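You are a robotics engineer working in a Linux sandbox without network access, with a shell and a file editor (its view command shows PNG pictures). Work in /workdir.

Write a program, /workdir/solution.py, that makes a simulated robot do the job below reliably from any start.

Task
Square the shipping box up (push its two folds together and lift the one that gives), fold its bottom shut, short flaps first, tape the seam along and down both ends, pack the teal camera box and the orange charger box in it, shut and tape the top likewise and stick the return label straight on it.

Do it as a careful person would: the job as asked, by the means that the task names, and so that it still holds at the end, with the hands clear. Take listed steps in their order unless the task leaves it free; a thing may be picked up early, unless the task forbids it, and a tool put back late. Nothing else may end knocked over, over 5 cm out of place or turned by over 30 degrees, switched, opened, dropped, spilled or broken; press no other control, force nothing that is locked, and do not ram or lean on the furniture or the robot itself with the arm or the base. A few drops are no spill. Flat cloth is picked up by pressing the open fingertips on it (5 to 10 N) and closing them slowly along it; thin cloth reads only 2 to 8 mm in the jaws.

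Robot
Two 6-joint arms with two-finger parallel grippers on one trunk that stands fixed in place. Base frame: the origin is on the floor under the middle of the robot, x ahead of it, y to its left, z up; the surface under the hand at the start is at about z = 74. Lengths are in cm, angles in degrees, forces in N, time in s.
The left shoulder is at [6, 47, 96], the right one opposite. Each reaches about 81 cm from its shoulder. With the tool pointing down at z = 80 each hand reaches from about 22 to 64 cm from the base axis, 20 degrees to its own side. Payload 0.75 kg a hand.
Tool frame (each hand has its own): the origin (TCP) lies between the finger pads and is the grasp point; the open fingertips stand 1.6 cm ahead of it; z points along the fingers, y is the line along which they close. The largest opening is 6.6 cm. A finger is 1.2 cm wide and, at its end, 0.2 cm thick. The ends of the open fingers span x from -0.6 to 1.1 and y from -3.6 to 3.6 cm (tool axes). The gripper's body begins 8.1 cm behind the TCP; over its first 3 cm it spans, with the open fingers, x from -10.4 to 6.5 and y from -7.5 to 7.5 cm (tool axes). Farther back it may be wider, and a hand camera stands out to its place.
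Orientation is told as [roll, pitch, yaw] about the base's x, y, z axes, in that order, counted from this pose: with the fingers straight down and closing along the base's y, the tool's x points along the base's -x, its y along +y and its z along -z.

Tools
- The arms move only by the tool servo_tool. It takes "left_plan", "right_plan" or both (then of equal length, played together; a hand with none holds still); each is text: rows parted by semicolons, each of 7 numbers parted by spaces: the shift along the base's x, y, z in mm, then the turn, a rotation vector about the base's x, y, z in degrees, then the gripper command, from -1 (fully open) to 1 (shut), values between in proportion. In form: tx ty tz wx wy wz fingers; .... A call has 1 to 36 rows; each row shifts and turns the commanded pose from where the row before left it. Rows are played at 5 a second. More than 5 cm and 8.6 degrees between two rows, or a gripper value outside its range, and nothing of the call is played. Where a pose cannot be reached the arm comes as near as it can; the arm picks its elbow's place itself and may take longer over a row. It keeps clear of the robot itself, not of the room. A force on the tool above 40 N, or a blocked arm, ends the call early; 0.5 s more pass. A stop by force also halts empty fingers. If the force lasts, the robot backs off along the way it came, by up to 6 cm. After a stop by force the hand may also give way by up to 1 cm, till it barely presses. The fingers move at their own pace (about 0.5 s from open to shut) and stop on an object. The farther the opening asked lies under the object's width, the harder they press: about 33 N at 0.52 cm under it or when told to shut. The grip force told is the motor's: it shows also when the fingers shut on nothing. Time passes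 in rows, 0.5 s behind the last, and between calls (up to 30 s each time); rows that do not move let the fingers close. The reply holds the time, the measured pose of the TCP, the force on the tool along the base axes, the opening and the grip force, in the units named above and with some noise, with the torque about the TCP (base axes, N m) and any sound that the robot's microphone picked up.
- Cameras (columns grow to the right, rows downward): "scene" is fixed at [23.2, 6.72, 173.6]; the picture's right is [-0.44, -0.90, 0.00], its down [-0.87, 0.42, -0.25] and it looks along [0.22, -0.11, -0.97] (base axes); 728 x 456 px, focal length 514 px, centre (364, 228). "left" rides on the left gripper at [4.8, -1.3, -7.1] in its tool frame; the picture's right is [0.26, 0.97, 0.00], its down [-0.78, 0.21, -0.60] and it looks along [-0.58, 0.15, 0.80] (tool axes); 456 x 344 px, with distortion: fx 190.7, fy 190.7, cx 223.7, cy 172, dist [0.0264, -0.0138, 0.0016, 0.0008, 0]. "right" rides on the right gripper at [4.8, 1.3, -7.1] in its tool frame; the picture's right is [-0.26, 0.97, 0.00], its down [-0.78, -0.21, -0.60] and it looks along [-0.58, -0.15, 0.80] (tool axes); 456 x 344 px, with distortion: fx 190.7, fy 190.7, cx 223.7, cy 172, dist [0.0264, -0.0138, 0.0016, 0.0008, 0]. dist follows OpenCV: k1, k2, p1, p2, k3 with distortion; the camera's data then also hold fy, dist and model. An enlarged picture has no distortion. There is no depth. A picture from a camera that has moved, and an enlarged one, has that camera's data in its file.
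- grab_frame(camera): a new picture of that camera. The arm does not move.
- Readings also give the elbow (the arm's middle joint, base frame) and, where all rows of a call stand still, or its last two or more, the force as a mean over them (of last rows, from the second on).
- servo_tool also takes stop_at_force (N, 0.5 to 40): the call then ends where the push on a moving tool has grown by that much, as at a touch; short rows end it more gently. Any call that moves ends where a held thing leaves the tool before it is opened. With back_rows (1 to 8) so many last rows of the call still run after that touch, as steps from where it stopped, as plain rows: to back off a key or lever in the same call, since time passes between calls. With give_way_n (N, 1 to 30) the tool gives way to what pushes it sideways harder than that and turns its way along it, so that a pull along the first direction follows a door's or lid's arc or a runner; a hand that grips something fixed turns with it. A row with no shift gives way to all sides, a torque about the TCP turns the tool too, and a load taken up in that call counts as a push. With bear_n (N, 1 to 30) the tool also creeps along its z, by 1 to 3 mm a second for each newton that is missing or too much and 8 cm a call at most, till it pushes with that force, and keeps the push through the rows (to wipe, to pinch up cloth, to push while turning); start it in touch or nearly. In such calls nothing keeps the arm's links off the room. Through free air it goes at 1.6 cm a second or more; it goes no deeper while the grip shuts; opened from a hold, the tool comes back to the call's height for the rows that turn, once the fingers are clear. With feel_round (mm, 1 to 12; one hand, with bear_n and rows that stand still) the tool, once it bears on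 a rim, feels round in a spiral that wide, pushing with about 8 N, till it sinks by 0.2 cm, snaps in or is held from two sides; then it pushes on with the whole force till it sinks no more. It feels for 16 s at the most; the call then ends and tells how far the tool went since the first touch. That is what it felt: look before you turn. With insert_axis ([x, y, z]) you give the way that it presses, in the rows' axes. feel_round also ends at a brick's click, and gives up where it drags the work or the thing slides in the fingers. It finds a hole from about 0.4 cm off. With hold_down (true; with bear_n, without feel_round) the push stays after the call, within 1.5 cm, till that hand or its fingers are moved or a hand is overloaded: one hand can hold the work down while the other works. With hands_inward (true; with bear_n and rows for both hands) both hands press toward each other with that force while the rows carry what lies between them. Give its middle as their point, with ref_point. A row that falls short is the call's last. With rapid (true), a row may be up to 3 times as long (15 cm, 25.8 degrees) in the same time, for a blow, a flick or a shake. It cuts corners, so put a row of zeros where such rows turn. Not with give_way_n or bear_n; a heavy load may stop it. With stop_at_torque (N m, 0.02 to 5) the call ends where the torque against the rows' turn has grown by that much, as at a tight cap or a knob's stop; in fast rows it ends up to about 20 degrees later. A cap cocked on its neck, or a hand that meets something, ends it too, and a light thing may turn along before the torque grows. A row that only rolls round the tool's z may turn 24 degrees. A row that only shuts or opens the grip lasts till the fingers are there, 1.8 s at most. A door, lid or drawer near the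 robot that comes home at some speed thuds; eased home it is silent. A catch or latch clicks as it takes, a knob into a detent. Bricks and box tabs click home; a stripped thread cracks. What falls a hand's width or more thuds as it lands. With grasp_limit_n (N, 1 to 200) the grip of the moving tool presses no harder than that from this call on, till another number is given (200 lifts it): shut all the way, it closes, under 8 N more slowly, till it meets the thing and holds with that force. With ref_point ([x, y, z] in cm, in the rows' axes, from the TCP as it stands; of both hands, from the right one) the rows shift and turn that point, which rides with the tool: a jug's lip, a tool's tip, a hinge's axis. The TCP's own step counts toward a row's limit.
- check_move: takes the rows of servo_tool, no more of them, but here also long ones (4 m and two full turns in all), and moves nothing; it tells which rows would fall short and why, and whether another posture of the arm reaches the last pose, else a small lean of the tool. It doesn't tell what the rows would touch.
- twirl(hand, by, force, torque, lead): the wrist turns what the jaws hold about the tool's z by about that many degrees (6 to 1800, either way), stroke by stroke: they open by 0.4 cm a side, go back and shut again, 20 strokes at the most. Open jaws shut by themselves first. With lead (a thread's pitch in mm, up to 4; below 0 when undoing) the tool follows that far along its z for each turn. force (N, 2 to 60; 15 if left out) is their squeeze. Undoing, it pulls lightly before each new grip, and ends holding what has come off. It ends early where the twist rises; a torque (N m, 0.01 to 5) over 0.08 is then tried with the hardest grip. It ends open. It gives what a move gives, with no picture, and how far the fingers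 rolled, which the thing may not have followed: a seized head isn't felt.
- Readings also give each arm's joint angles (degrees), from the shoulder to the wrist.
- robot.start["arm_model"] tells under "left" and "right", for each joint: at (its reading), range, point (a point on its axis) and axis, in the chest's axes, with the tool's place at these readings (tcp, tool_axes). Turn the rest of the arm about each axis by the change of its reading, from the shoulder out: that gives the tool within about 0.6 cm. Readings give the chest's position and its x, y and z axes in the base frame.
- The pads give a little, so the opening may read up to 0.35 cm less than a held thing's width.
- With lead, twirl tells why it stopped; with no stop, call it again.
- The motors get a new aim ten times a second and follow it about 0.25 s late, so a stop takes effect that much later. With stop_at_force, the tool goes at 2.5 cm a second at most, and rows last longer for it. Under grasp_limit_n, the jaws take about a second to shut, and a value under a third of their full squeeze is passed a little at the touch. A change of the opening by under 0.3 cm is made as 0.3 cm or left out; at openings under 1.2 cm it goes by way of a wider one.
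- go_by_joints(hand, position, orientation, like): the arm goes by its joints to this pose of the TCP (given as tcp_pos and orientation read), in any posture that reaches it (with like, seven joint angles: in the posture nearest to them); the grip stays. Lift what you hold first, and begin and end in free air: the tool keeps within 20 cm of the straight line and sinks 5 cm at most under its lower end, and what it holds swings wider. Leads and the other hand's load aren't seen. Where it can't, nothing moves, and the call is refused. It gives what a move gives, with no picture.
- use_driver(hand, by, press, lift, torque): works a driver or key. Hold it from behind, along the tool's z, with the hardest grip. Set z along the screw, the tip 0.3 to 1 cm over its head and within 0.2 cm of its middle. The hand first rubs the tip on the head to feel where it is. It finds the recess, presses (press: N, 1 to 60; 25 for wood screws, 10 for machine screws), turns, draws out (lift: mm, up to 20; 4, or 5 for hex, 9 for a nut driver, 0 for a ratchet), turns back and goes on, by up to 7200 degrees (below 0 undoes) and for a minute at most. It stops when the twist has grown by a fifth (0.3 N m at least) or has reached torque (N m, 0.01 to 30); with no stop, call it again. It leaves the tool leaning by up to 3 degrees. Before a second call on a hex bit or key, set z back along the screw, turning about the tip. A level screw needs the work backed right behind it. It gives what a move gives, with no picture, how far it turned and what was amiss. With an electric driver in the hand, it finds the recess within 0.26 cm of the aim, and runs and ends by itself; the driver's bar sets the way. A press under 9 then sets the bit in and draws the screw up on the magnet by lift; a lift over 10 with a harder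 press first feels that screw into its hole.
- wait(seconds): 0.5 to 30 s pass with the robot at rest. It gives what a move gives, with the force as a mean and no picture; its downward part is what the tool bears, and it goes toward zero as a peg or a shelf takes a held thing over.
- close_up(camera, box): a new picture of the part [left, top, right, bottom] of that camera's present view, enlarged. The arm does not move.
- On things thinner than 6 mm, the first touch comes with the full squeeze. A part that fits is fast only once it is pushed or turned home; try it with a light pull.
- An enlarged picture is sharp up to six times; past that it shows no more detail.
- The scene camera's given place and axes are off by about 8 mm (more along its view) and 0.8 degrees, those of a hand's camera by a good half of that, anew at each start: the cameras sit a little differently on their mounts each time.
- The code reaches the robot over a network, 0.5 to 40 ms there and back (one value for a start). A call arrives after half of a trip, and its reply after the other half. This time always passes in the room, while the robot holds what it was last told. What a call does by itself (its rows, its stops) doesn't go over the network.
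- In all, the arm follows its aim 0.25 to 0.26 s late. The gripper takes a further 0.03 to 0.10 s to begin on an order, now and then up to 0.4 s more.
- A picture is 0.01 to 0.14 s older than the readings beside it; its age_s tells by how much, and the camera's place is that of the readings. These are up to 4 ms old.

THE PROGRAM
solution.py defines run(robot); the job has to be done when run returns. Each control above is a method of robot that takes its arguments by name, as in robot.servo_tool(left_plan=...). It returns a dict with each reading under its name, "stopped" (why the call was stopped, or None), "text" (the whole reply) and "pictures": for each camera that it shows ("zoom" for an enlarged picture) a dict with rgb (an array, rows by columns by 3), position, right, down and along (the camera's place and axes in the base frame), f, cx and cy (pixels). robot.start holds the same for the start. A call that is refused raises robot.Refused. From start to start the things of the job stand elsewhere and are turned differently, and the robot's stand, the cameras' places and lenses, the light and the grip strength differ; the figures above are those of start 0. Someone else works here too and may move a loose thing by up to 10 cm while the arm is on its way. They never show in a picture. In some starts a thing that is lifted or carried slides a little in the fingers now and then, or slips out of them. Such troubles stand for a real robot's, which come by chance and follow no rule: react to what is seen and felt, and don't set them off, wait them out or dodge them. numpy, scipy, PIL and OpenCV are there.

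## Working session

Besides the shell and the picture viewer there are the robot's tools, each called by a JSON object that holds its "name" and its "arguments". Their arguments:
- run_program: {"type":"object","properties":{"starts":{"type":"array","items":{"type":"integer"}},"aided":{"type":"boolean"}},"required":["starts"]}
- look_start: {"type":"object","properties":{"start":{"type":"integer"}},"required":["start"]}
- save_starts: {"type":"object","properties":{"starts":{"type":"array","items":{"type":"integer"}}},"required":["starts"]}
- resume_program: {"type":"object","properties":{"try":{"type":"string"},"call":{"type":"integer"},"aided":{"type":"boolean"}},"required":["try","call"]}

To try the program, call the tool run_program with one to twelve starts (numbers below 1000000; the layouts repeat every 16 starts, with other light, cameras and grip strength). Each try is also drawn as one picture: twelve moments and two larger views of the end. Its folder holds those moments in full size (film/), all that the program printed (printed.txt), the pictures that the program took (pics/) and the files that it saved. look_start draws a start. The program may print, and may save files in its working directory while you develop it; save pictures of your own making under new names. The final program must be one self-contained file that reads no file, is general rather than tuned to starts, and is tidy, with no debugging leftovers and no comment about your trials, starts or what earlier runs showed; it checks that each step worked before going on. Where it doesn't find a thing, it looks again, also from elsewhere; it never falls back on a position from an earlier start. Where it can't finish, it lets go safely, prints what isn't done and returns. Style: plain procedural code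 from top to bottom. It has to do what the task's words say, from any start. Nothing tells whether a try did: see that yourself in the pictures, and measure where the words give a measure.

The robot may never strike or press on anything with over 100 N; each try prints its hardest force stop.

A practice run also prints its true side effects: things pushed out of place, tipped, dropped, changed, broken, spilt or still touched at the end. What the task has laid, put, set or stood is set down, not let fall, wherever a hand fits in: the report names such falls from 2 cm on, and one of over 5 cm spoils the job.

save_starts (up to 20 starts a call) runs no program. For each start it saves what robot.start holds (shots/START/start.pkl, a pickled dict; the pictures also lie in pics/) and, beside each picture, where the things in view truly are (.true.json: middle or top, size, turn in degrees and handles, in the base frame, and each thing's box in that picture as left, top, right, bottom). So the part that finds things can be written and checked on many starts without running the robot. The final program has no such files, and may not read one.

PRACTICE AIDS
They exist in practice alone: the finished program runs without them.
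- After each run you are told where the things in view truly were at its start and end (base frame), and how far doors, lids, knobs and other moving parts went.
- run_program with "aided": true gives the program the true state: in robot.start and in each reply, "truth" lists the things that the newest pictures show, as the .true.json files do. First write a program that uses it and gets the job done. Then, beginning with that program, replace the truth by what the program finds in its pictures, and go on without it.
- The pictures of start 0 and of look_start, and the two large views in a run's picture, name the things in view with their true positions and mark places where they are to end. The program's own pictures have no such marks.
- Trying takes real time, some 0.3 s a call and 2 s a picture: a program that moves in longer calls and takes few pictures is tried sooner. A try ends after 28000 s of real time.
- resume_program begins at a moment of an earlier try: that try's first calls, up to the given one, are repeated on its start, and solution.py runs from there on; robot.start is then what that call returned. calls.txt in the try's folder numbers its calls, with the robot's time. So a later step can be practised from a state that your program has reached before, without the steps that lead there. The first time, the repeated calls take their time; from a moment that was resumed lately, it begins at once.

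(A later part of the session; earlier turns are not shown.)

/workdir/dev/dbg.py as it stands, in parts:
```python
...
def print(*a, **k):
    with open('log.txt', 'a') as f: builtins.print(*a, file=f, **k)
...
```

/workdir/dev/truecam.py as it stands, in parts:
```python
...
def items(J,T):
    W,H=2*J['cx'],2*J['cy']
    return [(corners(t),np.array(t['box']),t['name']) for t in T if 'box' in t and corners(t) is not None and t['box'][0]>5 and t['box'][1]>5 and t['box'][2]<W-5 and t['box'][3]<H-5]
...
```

```bash
cd /workdir && sed -n 300,720p dev/steps.py
```

```text
    move(**{hand: [(None, None, OPEN), way[1]] for hand, way in ways.items()}, step=2)
    move(**{hand: [(None, None, SHUT)] * 4 for hand in HANDS})
    for hand in HANDS:
        pinch(hand, *CARD, 'a short flap')
    move(**{hand: way[2:5] for hand, way in ways.items()}, step=.7, twist=3)
    S['at'][BOX] = to, yaw
    for k in (5, 6, 7):
        move(**{hand: [(*way[k], None, -3 * SIDE[hand] * heading(yaw))] for hand, way in ways.items()}, step=.4, twist=3)
    call('wait', seconds=3)
    S['box'].update(wall=90, flaps=(flaps[0], 18, flaps[2], 18))
    move(**{hand: [(*holding(hand, 1, 18), None, FREE), *[(None, None, gap(4))] * 3, holding(hand, 1, 18, 7)] for hand in HANDS},
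         step=1.5, twist=4)


def on_short_flap(hand, c, u, rim, a, off=0., hold=False):
    """The pose and push of a hand whose shut fingertips bear on its short flap at angle a, or stand off it.

    A hand that is to hold the flap ends near the hinge and leant back, out of the long flaps' way."""
    out = SIDE[hand] * u
    if hold:
        a = min(a, 124)
        radius, slant = np.interp(a, (0, 40, 100), (7, 6, 4.3)), np.interp(a, (0, 100), (30, 44))
    else:
        radius = np.interp(a, (0, 40), (6.4, 5.2) if hand == 'left' else (6.6, 5.5))
        slant = np.interp(a, (0, 90, 150), (30, 22, 0) if hand == 'left' else (8, 12, 0))
    outer = out * cos(a) + Z * sin(a)
    tip = c + 11.2 * out + (2.5 + .7 * hold) * np.cross(u, Z) + (rim - .3) * Z + radius * (Z * cos(a) - out * sin(a)) + (.6 + off) * outer
    axes = tool(lean(-out, slant), x=-out)
    if hand == 'right':
        axes = turn(u, -np.interp(a, (0, 80, 120), (28, 12, 0))) @ axes
    axes = leaning(hand, tip, axes)
    return at_tip(tip, axes), axes, None, -outer * (0 if off else np.interp(a, (0, 12, 40, 90), (2, 6, 5.5, 3)))


def fold_short_flaps(hold):
    """Push both short flaps in at once, so far down into the box that they spring back to about level.

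    With hold, the near flap meets what is packed before that, and the left hand stays on it."""
    (c, u, _), rim, flaps = frame(), S['box']['rim'], S['box']['flaps']
    first = dict(zip(HANDS, np.clip(flaps[1::2], 0, 90)))
    at = lambda hand, a, off=0.: on_short_flap(hand, c, u, rim, max(a, first[hand]), off, hold and hand == 'left')
    angles = range(0, 151, 10)
    ready(**{hand: [(at(hand, 0, 4)[0] + 3 * Z, at(hand, 0, 7)[1])] + [at(hand, a) for a in angles] for hand in HANDS})
    still_there(BOX)
    move(**{hand: [(*at(hand, 0, 4)[:2], SHUT), at(hand, 0, 1)] for hand in HANDS}, step=1.5)
    for part in (angles[:4], angles[4:10], angles[10:]):
        move(**{hand: [at(hand, a) for a in part] for hand in HANDS}, step=.7)
    S['box']['flaps'] = (flaps[0], 96, flaps[2], 96)
    call('wait', seconds=20)
    move(**{hand: [at(hand, a, .1) for a in (140, 120, 100, 90)] + [at(hand, 90, 6), at(hand, 80, 10)]
            for hand in HANDS[hold:]}, step=1.5)
    if hold:
        go('left', push=-11 * Z)


def long_flaps():
    return dict(left=S['box']['flaps'][2], right=S['box']['flaps'][0])


def pinching(hand, c, u, rim, style, a, back=0.):
    """The pose in which a hand has its long flap, standing at angle a, between the fingers."""
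    roll, slant = style
    m, axes = turn(u, -SIDE[hand] * a), tool(lean(-u, slant), x=roll * u)
    return c + (2.8 + 4 * SIDE[hand]) * u + SIDE[hand] * 8.2 * np.cross(u, Z) + rim * Z + m @ (5.5 * Z - back * axes[:, 2]), m @ axes


def pinch_long_flaps(then, to, yaw):
    """Pinch long flaps and slide the box to its place, ready to bend them to these angles.

    Gives a function for a hand's pose there, with its flap at some angle."""
    (c, u, _), rim, angles = frame(), S['box']['rim'], long_flaps()
    styles, ways, box_at = {}, {}, way_of_box(to, yaw)
    for hand in then:
        choices = {style: [pinching(hand, c, u, rim, style, angles[hand], 7)]
                   + [pinching(hand, *box_at(part), rim + up, style, angles[hand])
                      for part, up in ((0, 0), *((k / 5, .5) for k in range(6)), (1, 0))]
                   + [pinching(hand, to, heading(yaw), rim, style, a) for a in np.linspace(angles[hand], then[hand], 5)]
                   for style in ((1, 12), (1, 6), (1, 28), (-1, 28))}
        styles[hand] = max(choices, key=lambda style: min(posture(hand, choices[style])[1], 14))
        ways[hand] = choices[styles[hand]]
    ready(**ways)
    still_there(BOX)
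    move(**{hand: [(None, None, OPEN), way[1]] for hand, way in ways.items()}, step=2)
    move(**{hand: [(None, None, SHUT)] * 4 for hand in ways})
    for hand in ways:
        pinch(hand, *CARD, 'a long flap')
    move(**{hand: way[2:9] for hand, way in ways.items()}, step=.7, twist=3)
    S['at'][BOX] = to, yaw
    return lambda hand, a, back=0.: pinching(hand, to, heading(yaw), rim, styles[hand], a, back)


def spread_long_flaps(to, yaw, most=None):
    """Slide the box to its place by its long flaps; with most, bend them outward so far, so that a hand fits in between."""
    angles = long_flaps()
    far = {hand: min(a, most or a) for hand, a in angles.items()}
    rest = {hand: .55 * far[hand] + .45 * a for hand, a in angles.items()}
    at = pinch_long_flaps(far, to, yaw)
    move(**{hand: [at(hand, a) for a in (*np.linspace(angles[hand], far[hand], 5), *np.linspace(far[hand], rest[hand], 3))]
            for hand in HANDS}, step=.6, twist=4)
    S['box']['flaps'] = (rest['right'], S['box']['flaps'][1], rest['left'], S['box']['flaps'][3])
    move(**{hand: [(None, None, gap(4.5))] * 3 + [at(hand, rest[hand], 7)] for hand in HANDS}, step=2)


def on_long_flap(hand, c, u, rim, a, off=0.):
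    """The pose and push of a hand whose shut fingertips bear on its long flap at angle a, or stand off it."""
    out = SIDE[hand] * np.cross(u, Z)
    axes = tool(lean(unit(-out - .1 * u), np.interp(a, (-45, 40), (75, 55))), x=-Z)
    radius = np.interp(a, (-40, 0, 40, 90), (6.2, 6.8, 6.4, 5.7) if hand == 'left' else (6.2, 6.5, 5.7, 4.3))
    outer = out * cos(a) + Z * sin(a)
    along = np.interp(a, (30, 80), (2, 5.5 if hand == 'left' else 0))
    tip = c + along * u + 8.2 * out + rim * Z + radius * (Z * cos(a) - out * sin(a)) + (np.interp(a, (40, 90), (.4, .75)) + off) * outer
    return at_tip(tip, axes), axes, None, -outer * (0 if off else np.interp(a, (-40, 0, 80, 90), (1, 2, 4, 6 if rim > UPRIGHT else 10)))


def push_long_flap(hand, rest):
    """Push a long flap down from where it rests, and stay on it."""
    c, u, v = frame()
    at = lambda a, off=0.: on_long_flap(hand, c, u, S['box']['rim'], a, off)
    way = [at(a) for a in (*np.arange(rest, 85, 10), 90)]
    ready(**{hand: [(at(rest, 5)[0] + 5 * Z + 3 * SIDE[hand] * v, way[0][1]), *way]})
    move(**{hand: [(*at(rest, 4)[:2], SHUT), at(rest, 1)]}, step=1.5)
    for part in filter(None, (way[:4], way[4:])):
        move(**{hand: part}, step=.5)


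def hold_seam():
    """Move the left fingertips onto the seam, where they hold both long flaps, and take the right hand away."""
    S['box']['flaps'] = CLOSED
    c, u, v = frame()
    for _ in range(3):
        here, spot = S['goal']['left'][0], on_long_flap('left', c, u, S['box']['rim'], 90)[0] - 4.2 * v
        if abs((spot - here) @ v) > .7:
            move(left=[(here + 1.1 * Z, None, None, FREE), (spot + 1.1 * Z,), (spot, None, None, -5 * Z)], step=.5)
            c, u, v = follow(BOX, 'scene')
    here = S['goal']['right'][0]
    move(right=[(here + .7 * Z - v, None, None, FREE), (here + 3 * Z - 4 * v,), (here + 10 * Z - 8 * v,)], step=1.5)
    go('left', push=-10 * Z)


def shut_bottom(to, yaw):
    """Crease the long flaps of the light, empty box, and fold them one after the other while the other hand holds it."""
    rests, most, pinched = long_flaps(), dict(right=55, left=-5), {}
    if rests['left'] < 0:
        at = pinch_long_flaps(most, to, yaw)
        for hand, far in most.items():
            move(**{hand: [at(hand, a) for a in np.linspace(rests[hand], far, 7)]}, step=.6, twist=4)
            call('wait', seconds=10 if hand == 'right' else 1)
            rests[hand] = .55 * far + .45 * rests[hand]
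            pinched[hand] = min(rests[hand], 10)
            move(**{hand: [(*at(hand, pinched[hand]), None, -5 * Z if hand == 'right' else FREE)]}, step=1.5, twist=5)
    for hand in HANDS:
        if pinched:
            move(**{hand: [(None, None, None, FREE), *[(None, None, gap(4.5))] * 3, at(hand, pinched[hand], 7)]}, step=1.5)
        push_long_flap(hand, min(rests[hand], 25))
    hold_seam()


def shut_top():
    """Fold the short flaps in, and the right long flap onto the one that the left hand holds; then the left long flap."""
    rests = long_flaps()
    if rests['right'] < 35:
        fold_short_flaps(True)
    push_long_flap('right', rests['right'])
    if not parked('left'):
        pos, axes = S['goal']['left']
        move(left=[(None, None, None, FREE), (pos - 5 * axes[:, 2] + Z,), (pos - 12 * axes[:, 2] + 4 * Z,)], step=1.)
    push_long_flap('left', rests['left'])
    hold_seam()


# ---------------------------------------------------------------- taping

def gun_axes(m, psi):
    """The gun's axes when it is drawn along m with its nose sloping down and back by psi."""
    return tool(-m * cos(psi) - Z * sin(psi), y=-m * sin(psi) + Z * cos(psi))


def raising(g, yaw):
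    """The hand's poses in which it raises the gun, lying at g, over its nose till it hangs."""
    g, lying = g + 2.9 * Z, tool(heading(yaw), y=heading(yaw + 90))
    nose = np.array([[x, -5 + 1.3 * sin(k), 14 + 1.3 * cos(k)] for x in (2.9, -2.5) for k in range(0, 360, 30)])
    foot, way = g + lying @ [0, -5, 14], []
    for part in np.linspace(0, 1, 11):
        _, axes = between((g, lying), (g, gun_axes(frame()[1], 75)), part)
        pos = foot - 12 * part * X + max(-42 - foot[1], 0) * part ** 2 * Y + axes @ (HOLD - [0, -5, 14])
        pos[2] = S['table'] - ((nose - HOLD) @ axes[2]).min() + .2 * part
        way.append((pos, axes @ TAKE))
    return way


def take_gun():
    """Grip the lying gun by its handle and raise it."""
    way = raising(*S['at'][GUN])
    start, axes = way[0]
    ready(right=[(start + 12 * Z, axes), *way])
    still_there(GUN, 'scene', 'right')
    move(right=[(start - 5 * axes[:, 2], None, OPEN), (start,)], step=1.5)
    pinch('right', 1.8, 2.8, 'the tape gun')
    S['held']['right'], S['home'] = GUN, [now - strayed for now, strayed in zip(S['at'][GUN], S['strayed'])]
    for part in (way[:3], way[3:6], way[6:]):
        move(right=part, step=1.2, twist=4)
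    S['load']['right'] = (5.5, GRASP.T @ -HOLD, NOSE)
    shift('right', 12 * Z, step=1.5)


def return_gun():
    """Lay the gun down in its own place, the way that it was raised."""
    way, up = raising(*S['home']), S['goal']['right'][0] + 2.5 * Z
    pos, axes = way[-1]
    move(right=[(up, None, None, FREE), (up - max(up[1] + 32, 0) * Y,), (pos + 8 * Z, axes), (pos + 1.5 * Z,)], step=2, twist=5)
    S['load']['right'] = EMPTY
    move(right=way[::-1], step=1.2, twist=4)
    set_grip('right', OPEN)
    S['at'][S['held'].pop('right')] = tuple(S['home'])
    shift('right', 12 * Z)


def use_gun(work):
    """Take the tape gun, do this work with it, and lay it back in its place; gives what the work gives, or 0."""
    for _ in range(3):
        see_gun()
        done = 0
        try:
            take_gun()
            done = work()
        except Amiss as trouble:
            print('Trouble:', trouble)
        if S['home'] and opening('right') > 1:
            return_gun()
        else:
            let_go('right')
        if S['home']:
            see_gun()
            return done
    raise Amiss('the tape gun cannot be taken')


def tape_seam(aside):
    """Draw the gun up the far wall, along the seam and down the near wall, aiming so far to the left of it.

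    Gives None if the tape doesn't catch, 1 if it ran all the way, a half if only its last centimetres are in doubt, else 0.
    The roller presses on a wall when the hand is rolled on past the gun's slope, so that the handle wedges in the jaws;
    in a weak grip that takes more roll, and the gun swings to the left meanwhile.
    Running tape is heard to rip every other centimetre, and to snap where it breaks off."""
    (c, m, v), rim = frame(), S['box']['rim'] + .2
    most, swung = (np.interp(S['now']['right_grasp_force'], (18, 33), ends) for ends in ((29, 15), (1.25, 0)))
    aim = steer = aside - swung

    def at(s, z, psi, push=FREE, cant=0.):
        axes = gun_axes(m, psi) @ GRASP
        return c + s * m + steer * v + (rim + z) * Z - axes @ NOSE, axes @ turn(Z, cant), None, push

    def roller():
        pos, axes = pose('right')
        gaping = max(opening('right') - width, 0)
        torque = (axes.T @ S['now']['right_wrist_torque'])[2]
        return np.array([m, v, Z]) @ (pos + axes @ turn(Z, math.copysign(gaping * (50 - 31 * gaping), torque)) @ NOSE - c - rim * Z)

    def draw(*way, step=.4):
        nonlocal steer
        before = len(S['heard'])
        move(right=[at(*place) for place in way], step=step, twist=3)
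        steer = np.clip(steer + .5 * (aim - roller()[1]), aim - 2, aim + 2)
        return S['heard'][before:]

    def on_wall(side, z, cant, psi=None):
        return draw((-12.65 * side, z, psi or 57 + 21 * side, 4.5 * side * m, side * cant))

    def wedge(side, depths, first=0.):
        """Go up and down a wall, rolling the hand on till the tape runs; gives the roll that keeps it running, or None."""
        for k, cant in enumerate(np.arange(first, max(most, first + 4), 3.5)):
            if 'rip' in on_wall(side, depths[k % 2], cant):
                return cant + 3
        return None
    pos, axes = at(-14.8, -3.7, 78)[:2]
    move(right=[(pos - 14 * v, axes), (pos,)], step=1.5, twist=4)
    width = opening('right')
    draw((-14.3, -3.7, 78))
    draw((-13.2, -2.8, 78))
    cant = wedge(1, (-4.8, -2.6))
    if not cant:
        draw((-12.65, -3.7, 78), (-14.3, -3.7, 78))
        return None
    far = ''.join(on_wall(1, z, cant + k) for k, z in enumerate((-5.2, -3, -1.2, .2))).split('snap')[-1]
    S['heard'] = ''
    draw((-12.65, .4, 78, 3 * m))
    edge = roller()[0] + 1.3
    for high in (3.6, 4.4, 5.2):
        draw((edge - 1.3, high, 78, m), (edge + 2.2, high, 78))
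        if roller()[0] > edge + .7:
            break
    draw((edge + 2.2, 2, 78), (edge + 2.2, 2, 78, -7 * Z))
    for ahead, push in ((5, 8), (1.8, 9.5), (4.6, 10.5), (1.8, 11.5)):
        draw((edge + ahead, 2, 78, -push * Z))
        if 'rip' in S['heard']:
            break
    held = S['goal']['left'][0]
    aside = held + (5.7 - (held - c) @ v) * v
    if np.linalg.norm(aside - held) > 2:
        move(left=[(None, None, None, FREE), (held + 1.7 * Z,), (aside + 1.7 * Z,), (aside,), (None, None, None, -8 * Z)], step=.7)
    for s, psi in ((-2, 72), (1, 66), (3.5, 60), (5.7, 53), (7.7, 46), (9.5, 38)):
        draw((s, min(roller()[2] - .15, 2), psi, -7.5 * Z), step=.5)
    level = roller()[2]
    for s in np.arange(10.1, 15.7, .6):
        draw((s, min(level, 2), 38, -7 * Z))
        if roller()[2] < level - .8:
            break
    go('left', push=-11 * Z)
    aim -= .3 * swung
    draw((14, -1.5, 36), (13.2, -1.5, 36))
    cant, top = wedge(-1, (-2.6, -1.2)), S['heard']
    deep = cant and wedge(-1, (-5.2, -2.4), cant)
    for psi in range(36, 73, 6):
        if on_wall(-1, -5.2, (deep or most) - 2, psi).endswith('snap'):
            break
    move(right=[at(12.65, -5.2, psi), at(14.5, -5.2, psi), at(14.5, 5, 62)], step=1.)
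    whole = far.count('rip') >= 2 and top.count('rip') >= 8 and 'snap' not in top and bool(cant)
    return whole * (1 if deep else .5)


# ---------------------------------------------------------------- the small boxes

def holding_item(name, place, along, tilt, up=0., cant=0.):
    """The left hand's pose on a small box that stands at this place, with the hand's camera toward along."""
    pos = place + np.interp(tilt, (24, 44), (0, 2.2)) * along + (SIZES[name][2] - .3 + up) * Z
    axes = turn(along, cant) @ tool(lean(-along, tilt), x=along)
    return pos, leaning('left', pos + TIP * axes[:, 2], axes, 12 if up > 8 else 3)


def move_item(name, tilts, lift, drop):
    """Take a small box by its long sides, lift it so high, and set it down by the way that drop gives for the hand's tilt."""
    place, along, _ = frame(name)
    _, width, height = SIZES[name]
    ways = [[holding_item(name, place, side * along, tilt, up) for up in (9, 0, lift)] + drop(tilt) for tilt in tilts for side in (1, -1)]
    way = max(ways, key=lambda way: min(posture('left', way)[1], 15) - 60 * abs(way[1][1][2, 1])
              + 15 * min(leeway(*way[1], *(HEIGHTS.keys() - {name})), 1.2))
    ready(left=way)
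    move(left=[(way[1][0] + 4.5 * Z, way[1][1], OPEN)], step=2)
    still_there(name, 'scene', 'left')
    move(left=way[1:2], step=.8)
    pinch('left', height - .6, width + .3, 'the ' + name)
    S['held']['left'] = name
    move(left=[(way[1][0] + 3 * Z,), *way[2:4]], step=2, twist=6)
    move(left=way[4:-1], step=1.2)
    go('left', way[-1][0] + Z, way[-1][1], step=.7)
    touch('left', reach=3)
    set_grip('left', gap(width + .8))
    S['at'][S['held'].pop('left')] = np.append(way[-1][0][:2], S['table']), bearing(way[-1][1][:, 1]) + 90
    move(left=way[-2:2:-1], step=1.5)


def set_aside(name, to, yaw):
    move_item(name, (14, 24, 34, 44), 10, lambda tilt: [holding_item(name, to, heading(yaw), tilt, up) for up in (10, 3, 0)])


def pack(name, slot, height):
    """Set a small box down crosswise in the shipping box, so far along from its middle and so high over its floor.

    Near the wall the hand is canted away from it."""
    (c, u, v), cant = frame(), 13 * (slot > 3.5)
    way = [holding_item(name, c + s * u - v + FLOOR * Z, v, 14, up + 2.5 * sin(cant), cant)
           for s, up in ((slot / 2, 19), (slot / 2, 12), (slot / 2, height + 5), (slot, height + 5), (slot, height))]
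    move_item(name, (14,), 19, lambda _: way)


# ---------------------------------------------------------------- the label

def holding_label(tip, along, tilt, roll):
    """The left hand's pose with its fingertips at tip on a label that leaves them toward along, sloping down by tilt."""
    ahead = along * cos(tilt) - Z * sin(tilt)
    normal = along * sin(tilt) + Z * cos(tilt)
    axes = tool(turn(normal, -24) @ ahead, y=roll * normal)
    return at_tip(tip, axes), axes


def take_label():
    """Pinch the label where it overhangs the feeder and peel it off; gives the hand's roll."""
    (g, along, _), (c, u, v) = frame(LABEL), frame()
    tab = g + 7.5 * Z - 4.1 * along
    peel = ((7, 8), (4, 0), (0, 0), (1, 4.5), (2, 10), (6, 16))
    ways = {roll: [holding_label(tab - back * along + up * Z, along, 25, roll) for back, up in peel]
            + [holding_label(c + 2 * u - 4 * v + up * Z, -u, tilt, roll) for up, tilt in ((23, 25), (13, 40))] for roll in (1, -1)}
    roll = max(ways, key=lambda roll: posture('left', ways[roll])[1])
    way = ways[roll]
    ready(left=way)
    move(left=[(*way[1], gap(3.5))], step=2)
    still_there(LABEL, 'scene', 'left')
    move(left=[way[2]], step=.6)
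    set_grip('left', SHUT, 4)
    move(left=way[3:6], step=.7)
    return roll


def stick_label(roll):
    """Lay the label on the right long flap, far end first, pin it there, let go of it and pat it down."""
    c, u, v = frame()
    middle, axes = c + (UPRIGHT + .2) * Z - 4.2 * v, tool(lean(unit(v + .3 * u), 35), x=-Z)
    held = lambda s, up, tilt=40: holding_label(middle + s * u + up * Z, -u, tilt, roll)
    on = lambda s, across, up=0., push=0.: (at_tip(middle + s * u + across * v + (up + .2) * Z, axes), axes, SHUT, -push * Z)
    ready(right=[on(-4, -6, 12), on(-5, 0), on(5, 0)])
    move(left=[held(1.2, 12, 25)], step=1.5, twist=4)
    if label_waits():
        raise Amiss('the label has not come off its feeder')
    move(left=[held(1.2, 6.3, 28), held(2, 5, 30), held(2.7, 3.7, 35), held(3.3, 2.5)], step=.4, twist=2)
    move(right=[on(-4.3, 0, 2), on(-4.3, 0), on(-4.3, 0, 0, 5)], step=1)
    set_grip('left', gap(1.5))
    move(left=[held(7, 3.5), held(11, 8)], step=.5)
    park('left')
    move(right=[on(-4.3, 0), on(-4.3, 0, 1.5)], step=.7)
    for across in (0, 2.3, -2.3):
        move(right=[on(s, across, up, push) for s in np.linspace(-4.6, 4.6, 3 if across else 5)
                    for up, push in ((1.5, 0), (0, 0), (0, 8), (0, 8), (0, 8), (0, 0), (1.5, 0))], step=.8)
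    shift('right', 8 * Z - 5 * v)
```

View /workdir/runs/125_start211/film.png

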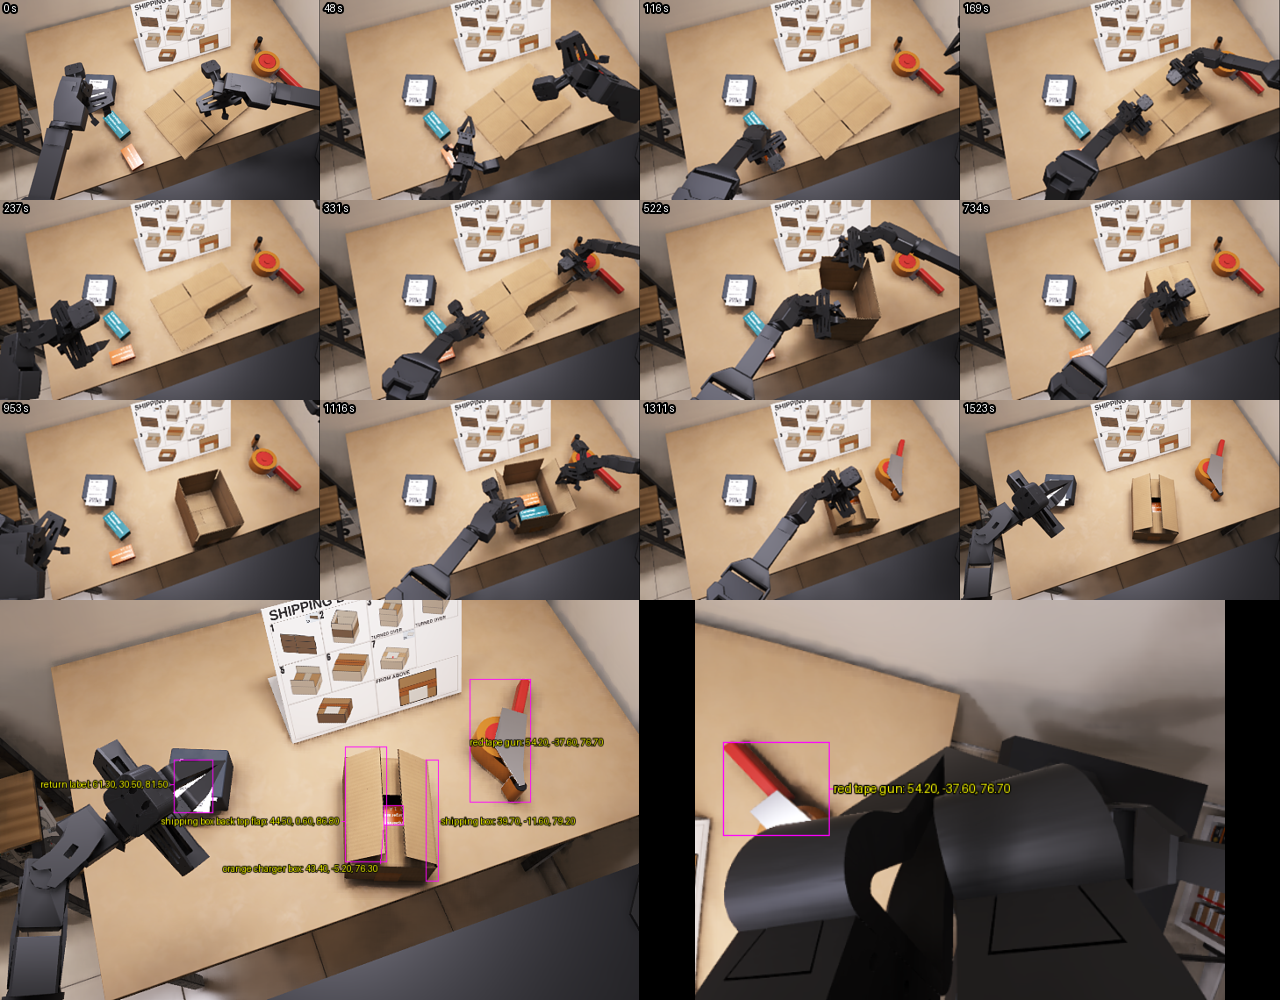

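View /workdir/runs/125_start217/film.png

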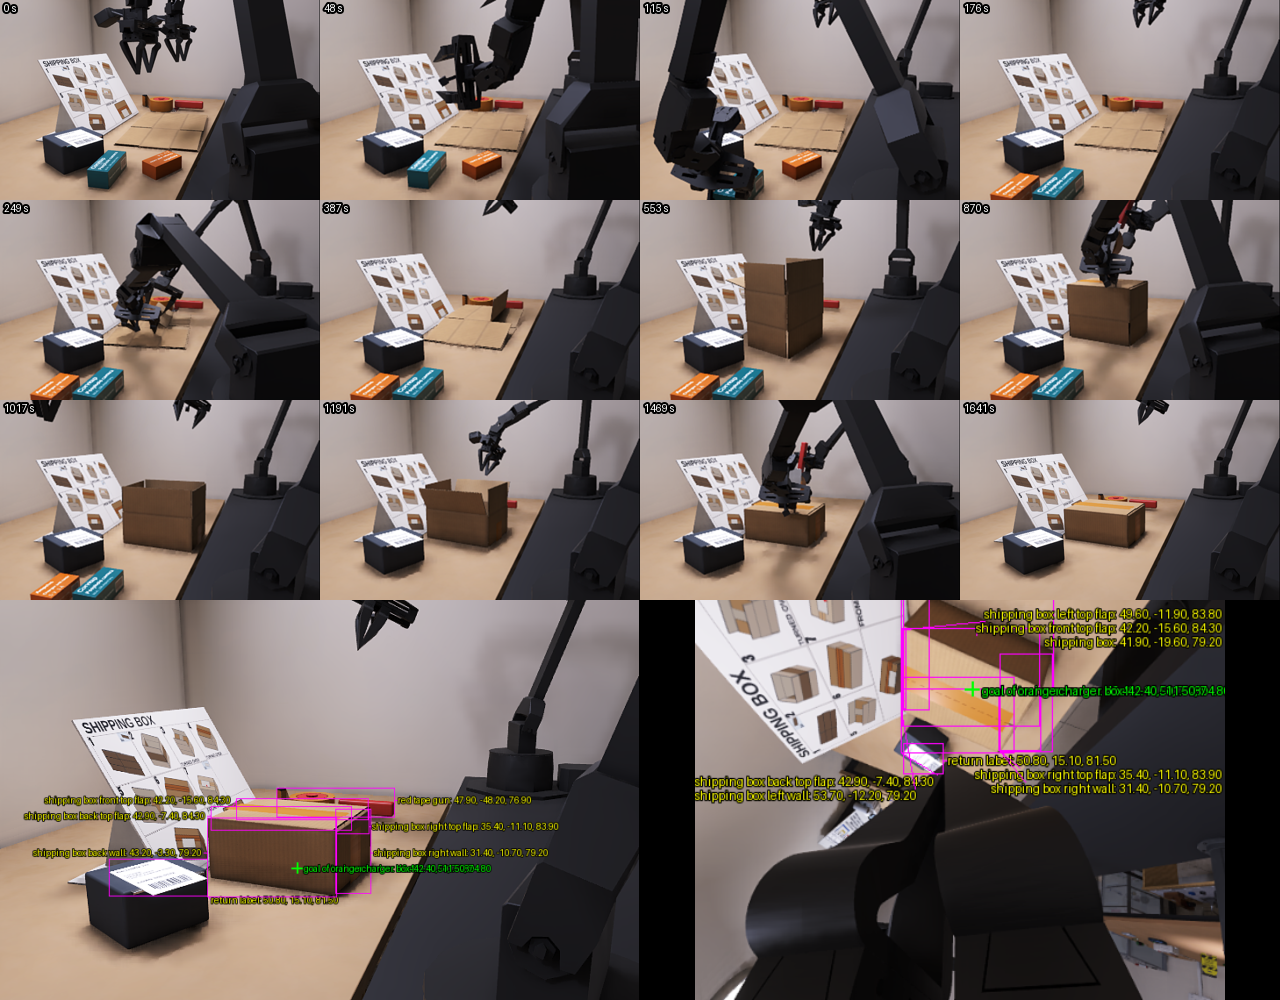

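```bash
cd /workdir && python3 - <<'E'
import json,glob,numpy as np,re
for d in sorted(glob.glob('runs/1[12][0-9]_*')):
    try: J=[json.loads(l) for l in open(d+'/data.jsonl')]
    except: continue
    prev=None
    for k,j in enumerate(J):
        if 'crack_walls' in j['by'] and j['name']=='servo_tool' and j['r']['left_width']<.7 and prev and 'pinch' in prev['by'] and 'pinch' not in j['by'] and j['pose']['left'][2]>84:
            r=j['r']; T={t['name']:t for t in r.get('truth',[])}
            w=[t['now'] for n,t in T.items() if n.endswith('left wall')]
            later=[t['now'] for jj in J[k+8:k+16] if jj['r'].get('truth') for t in jj['r']['truth'] if t['name'].endswith('left wall')]
            f=lambda v,n=1:' '.join(f'{x:.{n}f}' for x in v)
            print(d[5:],j['n'],'L',f(j['pose']['left'],0),'e',f(np.array(j['pose']['left'])-j['goal']['left'][0]),'F',f(r['left_contact_force'],0),'|F|%.0f'%np.linalg.norm(r['left_contact_force']),'RF',f(r['right_contact_force'],0),'Re',f(np.array(j['pose']['right'])-j['goal']['right'][0]),'g%.0f'%r['left_grasp_force'],w,later[-1:],r['stopped'] and 'STOP' or '')
        prev=j
E
grep -l "held thing left" runs/*/log.txt | wc -l; grep -H "held thing left" runs/1*/log.txt | grep ">>" | sed 's/; the commanded.*@/ @/' | cut -c1-150
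```

```text
110_start0 187 L 38 -7 93 e 1.0 0.4 -0.3 F 10 -15 -3 |F|19 RF 3 2 23 Re 0.1 -0.0 0.0 g33 [44.5] [11.9] 
110_start3 132 L 39 -5 92 e 0.0 -0.0 -0.5 F 11 -15 -5 |F|19 RF 3 3 20 Re 0.3 0.0 -0.1 g30 [44.7] [12.2] 
110_start4 149 L 39 -7 92 e 0.5 0.2 -0.6 F 11 -16 -4 |F|19 RF 3 2 26 Re 0.3 0.2 -0.0 g33 [44.9] [12.5] 
110_start7 184 L 39 -7 92 e 0.5 0.3 -0.4 F 10 -16 -2 |F|19 RF 3 2 24 Re 0.1 0.2 -0.0 g22 [45.1] [12.6] 
111_start11 183 L 38 -10 91 e 0.6 0.1 -0.4 F 12 -17 1 |F|21 RF 2 3 23 Re 0.2 0.2 -0.0 g33 [45.5] [] 
111_start3 134 L 39 -5 92 e 0.1 -0.1 -0.4 F 10 -15 -4 |F|18 RF 0 1 24 Re -0.1 -0.1 -0.1 g30 [44.6] [] 
111_start4 149 L 39 -7 92 e 0.7 0.3 -0.5 F 11 -15 -4 |F|19 RF 2 1 27 Re 0.3 -0.1 0.0 g34 [45.4] [] 
112_start11 217 L 38 -10 92 e 0.4 0.1 -0.1 F 11 -16 -3 |F|20 RF 4 3 20 Re 0.1 -0.1 0.0 g33 [45.3] [13.3] 
112_start14 143 L 39 -7 92 e 0.5 -0.0 -0.2 F 10 -15 -2 |F|18 RF 1 0 26 Re -0.1 0.2 -0.0 g33 [45.4] [12.7] 
112_start3 141 L 39 -5 92 e 0.3 0.0 -0.3 F 10 -14 -1 |F|18 RF 0 1 25 Re 0.2 -0.1 -0.1 g30 [45.3] [12.6] 
112_start4 162 L 39 -7 92 e 0.8 0.6 -0.5 F 12 -15 -3 |F|20 RF 2 4 25 Re 0.3 0.1 -0.0 g33 [45.0] [12.3] 
114_start11 249 L 38 -10 92 e 0.2 0.1 -0.3 F 11 -18 -1 |F|21 RF 0 0 26 Re -0.0 -0.3 -0.0 g33 [45.0] [12.6] 
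114_start14 141 L 39 -7 92 e 0.4 -0.0 -0.2 F 10 -15 -2 |F|18 RF 2 3 22 Re -0.0 0.2 -0.0 g33 [45.4] [12.2] 
114_start19 142 L 39 -5 92 e 0.1 -0.3 -0.4 F 11 -14 -3 |F|18 RF 2 1 24 Re -0.0 -0.2 -0.1 g20 [44.8] [12.9] 
114_start4 214 L 39 -7 92 e 0.9 0.0 -0.4 F 10 -15 -4 |F|19 RF 2 2 24 Re 0.3 0.3 0.0 g33 [44.6] [12.4] 
115_start13 208 L 39 -9 92 e 0.5 0.0 -0.4 F 12 -16 -3 |F|20 RF 2 1 23 Re 0.1 0.1 -0.0 g33 [45.2] [12.6] 
115_start19 155 L 39 -6 92 e 0.4 -0.0 -0.3 F 11 -16 -3 |F|19 RF 2 1 22 Re 0.2 -0.2 -0.1 g20 [44.9] [12.8] 
115_start25 175 L 35 -12 92 e 0.8 0.3 -0.2 F 11 -19 -2 |F|22 RF -0 -1 22 Re -0.1 -0.0 -0.0 g21 [44.9] [11.8] 
115_start4 174 L 39 -7 92 e 0.4 0.3 -0.4 F 10 -16 -3 |F|20 RF 0 1 24 Re 0.4 -0.1 -0.0 g32 [45.1] [12.7] 
116_start13 224 L 40 -6 92 e 0.9 0.2 -0.3 F 10 -15 -4 |F|18 RF 2 1 25 Re 0.3 0.2 -0.1 g33 [44.7] [11.9] 
116_start19 151 L 39 -6 92 e 0.4 -0.2 -0.4 F 10 -13 -3 |F|17 RF 3 4 21 Re 0.3 -0.0 -0.1 g20 [44.5] [12.7] 
116_start2 204 L 38 -11 92 e 0.4 -0.1 -0.3 F 11 -18 -1 |F|21 RF 2 2 22 Re 0.0 -0.0 -0.0 g31 [45.3] [5.3] 
116_start2 332 L 36 -12 92 e 0.1 -0.0 -0.4 F 11 -18 -3 |F|21 RF 2 2 23 Re 0.3 -0.1 -0.0 g31 [44.9] [12.5] 
116_start25 173 L 35 -12 92 e 0.8 0.3 -0.9 F 11 -19 -2 |F|22 RF 3 3 15 Re 0.0 -0.1 0.0 g21 [44.1] [13.1] 
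116_start5 170 L 39 -6 92 e 0.6 -0.2 -0.2 F 10 -14 -4 |F|18 RF -0 -1 24 Re 0.4 -0.3 -0.0 g33 [44.9] [12.2] 
117_start1 223 L 40 -7 91 e 0.4 -0.1 -0.7 F 10 -15 -3 |F|18 RF 1 -0 23 Re 0.4 -0.2 -0.1 g32 [45.3] [11.9] 
117_start13 226 L 40 -7 92 e 0.3 -0.2 -0.4 F 10 -14 -2 |F|18 RF -0 0 24 Re 0.4 0.0 -0.0 g33 [45.4] [12.2] 
117_start2 305 L 35 -14 92 e 0.1 -0.1 -0.8 F 10 -18 -4 |F|21 RF 2 -0 23 Re 0.1 -0.1 -0.0 g32 [44.4] [12.5] 
117_start24 274 L 35 -15 91 e 0.2 -0.0 -0.3 F 10 -18 -1 |F|20 RF 3 3 22 Re 0.2 0.2 -0.1 g33 [44.5] [12.5] 
117_start25 278 L 35 -14 92 e 0.1 -0.3 -0.8 F 10 -19 -4 |F|22 RF 1 -0 23 Re 0.1 0.1 -0.0 g22 [42.7] [12.4] 
117_start6 223 L 37 -6 91 e 0.4 0.2 -0.7 F 10 -15 -4 |F|19 RF 3 4 21 Re 0.5 0.0 -0.0 g33 [44.9] [11.7] 
118_start16 220 L 38 -12 92 e 0.3 0.1 -0.5 F 11 -20 -2 |F|23 RF 1 2 24 Re 0.1 -0.2 0.0 g24 [44.7] [] 
118_start26 135 L 39 -6 92 e 0.3 -0.1 -0.3 F 10 -14 -4 |F|18 RF 4 4 22 Re 0.3 0.0 -0.1 g33 [45.0] [12.9] 
118_start28 189 L 39 -6 91 e 0.2 0.2 -0.8 F 10 -14 -4 |F|17 RF 3 3 24 Re 0.3 -0.2 -0.0 g26 [44.7] [12.4] 
118_start31 245 L 37 -10 92 e 0.2 -0.0 -0.4 F 10 -17 -3 |F|20 RF 3 1 26 Re 0.3 -0.1 0.0 g33 [44.9] [12.1] 
119_start20 212 L 40 -7 91 e -0.0 -0.0 -0.7 F 11 -14 -4 |F|19 RF 2 1 25 Re 0.4 -0.3 -0.0 g33 [43.7] [11.5] 
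119_start23 223 L 39 -6 92 e 0.0 -0.1 -0.4 F 10 -14 -3 |F|17 RF 0 -0 24 Re 0.2 -0.3 -0.0 g33 [45.4] [11.9] 
119_start32 223 L 37 -11 93 e 0.1 0.3 -0.2 F 11 -19 0 |F|22 RF 3 2 23 Re -0.0 -0.0 -0.0 g33 [45.4] [] 
119_start40 250 L 34 -14 91 e 0.2 0.1 -0.9 F 10 -19 -2 |F|22 RF -1 -3 18 Re -0.1 -0.4 -0.0 g27 [43.2] [12.0] 
119_start41 251 L 36 -13 92 e 0.2 0.2 -0.6 F 12 -19 -4 |F|23 RF 1 2 18 Re 0.1 -0.3 -0.0 g34 [42.8] [11.5] 
119_start44 210 L 40 -6 91 e 0.2 0.3 -0.8 F 10 -14 -5 |F|18 RF 0 -1 24 Re 0.1 -0.3 -0.1 g33 [44.1] [11.6] 
120_start18 280 L 35 -15 92 e 0.4 -0.2 -0.5 F 10 -18 -5 |F|22 RF 1 -0 26 Re 0.0 -0.3 -0.0 g29 [43.9] [11.8] 
120_start27 221 L 38 -9 91 e 0.4 0.1 -0.5 F 10 -16 -3 |F|19 RF -1 -3 25 Re 0.2 -0.4 -0.0 g33 [44.3] [] 
120_start30 164 L 40 -7 91 e 0.0 -0.1 -0.6 F 9 -16 -4 |F|19 RF 4 3 23 Re 0.4 0.0 -0.1 g33 [43.9] [11.6] 
120_start42 136 L 39 -6 92 e -0.0 -0.2 -0.3 F 10 -15 -2 |F|18 RF -1 -1 22 Re 0.0 -0.1 -0.1 g22 [44.8] [11.4] 
121_start17 259 L 40 -6 92 e 0.3 -0.2 -0.6 F 10 -14 -5 |F|18 RF 3 1 25 Re 0.3 -0.2 -0.0 g33 [44.6] [11.7] 
121_start21 185 L 39 -5 91 e 0.3 0.3 -0.6 F 11 -14 -3 |F|18 RF 0 2 24 Re 0.2 -0.2 -0.0 g33 [44.5] [11.8] 
121_start22 219 L 38 -6 91 e 0.3 0.3 -0.7 F 10 -14 -5 |F|18 RF 2 1 23 Re 0.3 0.1 -0.1 g23 [44.3] [11.8] 
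121_start29 248 L 40 -6 92 e 0.3 0.2 -0.5 F 9 -15 -3 |F|17 RF 2 0 26 Re 0.4 -0.3 -0.0 g26 [44.6] [12.3] 
121_start3 165 L 39 -6 92 e 0.1 -0.1 -0.6 F 10 -15 -5 |F|19 RF 4 3 22 Re 0.3 -0.1 -0.1 g30 [43.8] [11.8] 
121_start7 221 L 39 -6 92 e -0.1 0.2 -0.6 F 10 -15 -4 |F|18 RF 2 2 24 Re 0.3 0.0 -0.0 g22 [44.5] [12.0] 
122_start24 294 L 35 -15 91 e 0.2 -0.1 -0.6 F 10 -17 -4 |F|20 RF -2 -0 26 Re -0.2 -0.2 -0.0 g34 [44.3] [11.3] 
122_start28 189 L 40 -6 92 e 0.2 0.2 -0.6 F 10 -14 -2 |F|17 RF 0 0 23 Re 0.2 -0.3 -0.0 g25 [44.6] [11.9] 
122_start31 217 L 37 -10 92 e 0.2 -0.0 -0.2 F 9 -17 -1 |F|19 RF 1 0 25 Re 0.3 -0.0 -0.0 g33 [44.6] [] 
122_start36 190 L 39 -7 92 e 0.1 0.1 -0.5 F 11 -15 -4 |F|19 RF 2 0 24 Re 0.4 0.2 -0.0 g33 [45.1] [12.0] 
122_start48 222 L 38 -11 92 e 0.3 0.2 -0.7 F 11 -19 -4 |F|22 RF 3 4 25 Re 0.4 -0.1 0.0 g31 [43.9] [] 
123_start19 187 L 39 -6 92 e 0.1 0.0 -0.7 F 10 -16 -4 |F|19 RF 3 3 24 Re 0.1 -0.0 -0.1 g20 [44.1] [13.4] 
123_start33 226 L 40 -6 92 e 0.3 0.2 -0.4 F 9 -14 -4 |F|17 RF 0 -1 23 Re 0.0 -0.1 -0.0 g33 [44.7] [12.1] 
123_start38 275 L 38 -5 91 e 0.3 0.1 -0.6 F 10 -15 -4 |F|19 RF 3 3 21 Re 0.5 -0.1 -0.1 g21 [44.0] [] 
123_start45 216 L 40 -7 92 e 0.3 -0.0 -0.2 F 9 -15 -2 |F|17 RF 3 2 23 Re 0.5 -0.1 -0.1 g31 [44.7] [12.1] 
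124_start19 168 L 39 -6 92 e 0.1 0.0 -0.5 F 10 -15 -4 |F|19 RF -1 -2 25 Re 0.1 -0.2 -0.1 g20 [44.6] [13.3] 
124_start24 336 L 34 -15 89 e -0.6 -0.1 -2.3 F 16 -32 -14 |F|39 RF -2 6 36 Re -0.6 1.1 0.2 g33 [35.1] [8.4] 
124_start25 256 L 35 -13 90 e 0.2 0.3 -1.9 F 11 -17 -8 |F|22 RF 1 -0 23 Re -0.2 -0.1 -0.0 g21 [44.9] [14.0] 
124_start38 240 L 38 -6 91 e 0.5 0.1 -0.6 F 11 -17 -3 |F|20 RF 3 4 24 Re 0.4 0.1 -0.1 g21 [44.5] [13.2] 
124_start42 131 L 39 -6 91 e 0.3 -0.1 -0.9 F 10 -14 -5 |F|18 RF 4 4 22 Re 0.2 0.1 -0.0 g22 [44.1] [11.6] 
124_start7 221 L 39 -6 91 e 0.2 0.0 -0.7 F 10 -15 -3 |F|18 RF 0 -2 27 Re 0.0 -0.3 -0.0 g22 [44.0] [11.6] 
6
runs/118_start9/log.txt:[50] >> stopped in row 6 (left hand): the held thing left the tool @ set_aside/move_item:1596
runs/119_start20/log.txt:[53] >> stopped in row 8 (left hand): the held thing left the tool @ set_aside/move_item:1602
runs/119_start41/log.txt:[581] >> stopped in row 10 (left hand): the held thing left the tool @ pack_item/pack/move_item:1813
runs/121_start29/log.txt:[82] >> stopped in row 7 (left hand): the held thing left the tool @ set_aside/move_item:1696
runs/123_start19/log.txt:[57] >> stopped in row 7 (left hand): the held thing left the tool @ set_aside/move_item:1736
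runs/123_start38/log.txt:[529] >> stopped in row 25 (right hand): the held thing left the tool @ tape/use_gun/return_gun:1933
```

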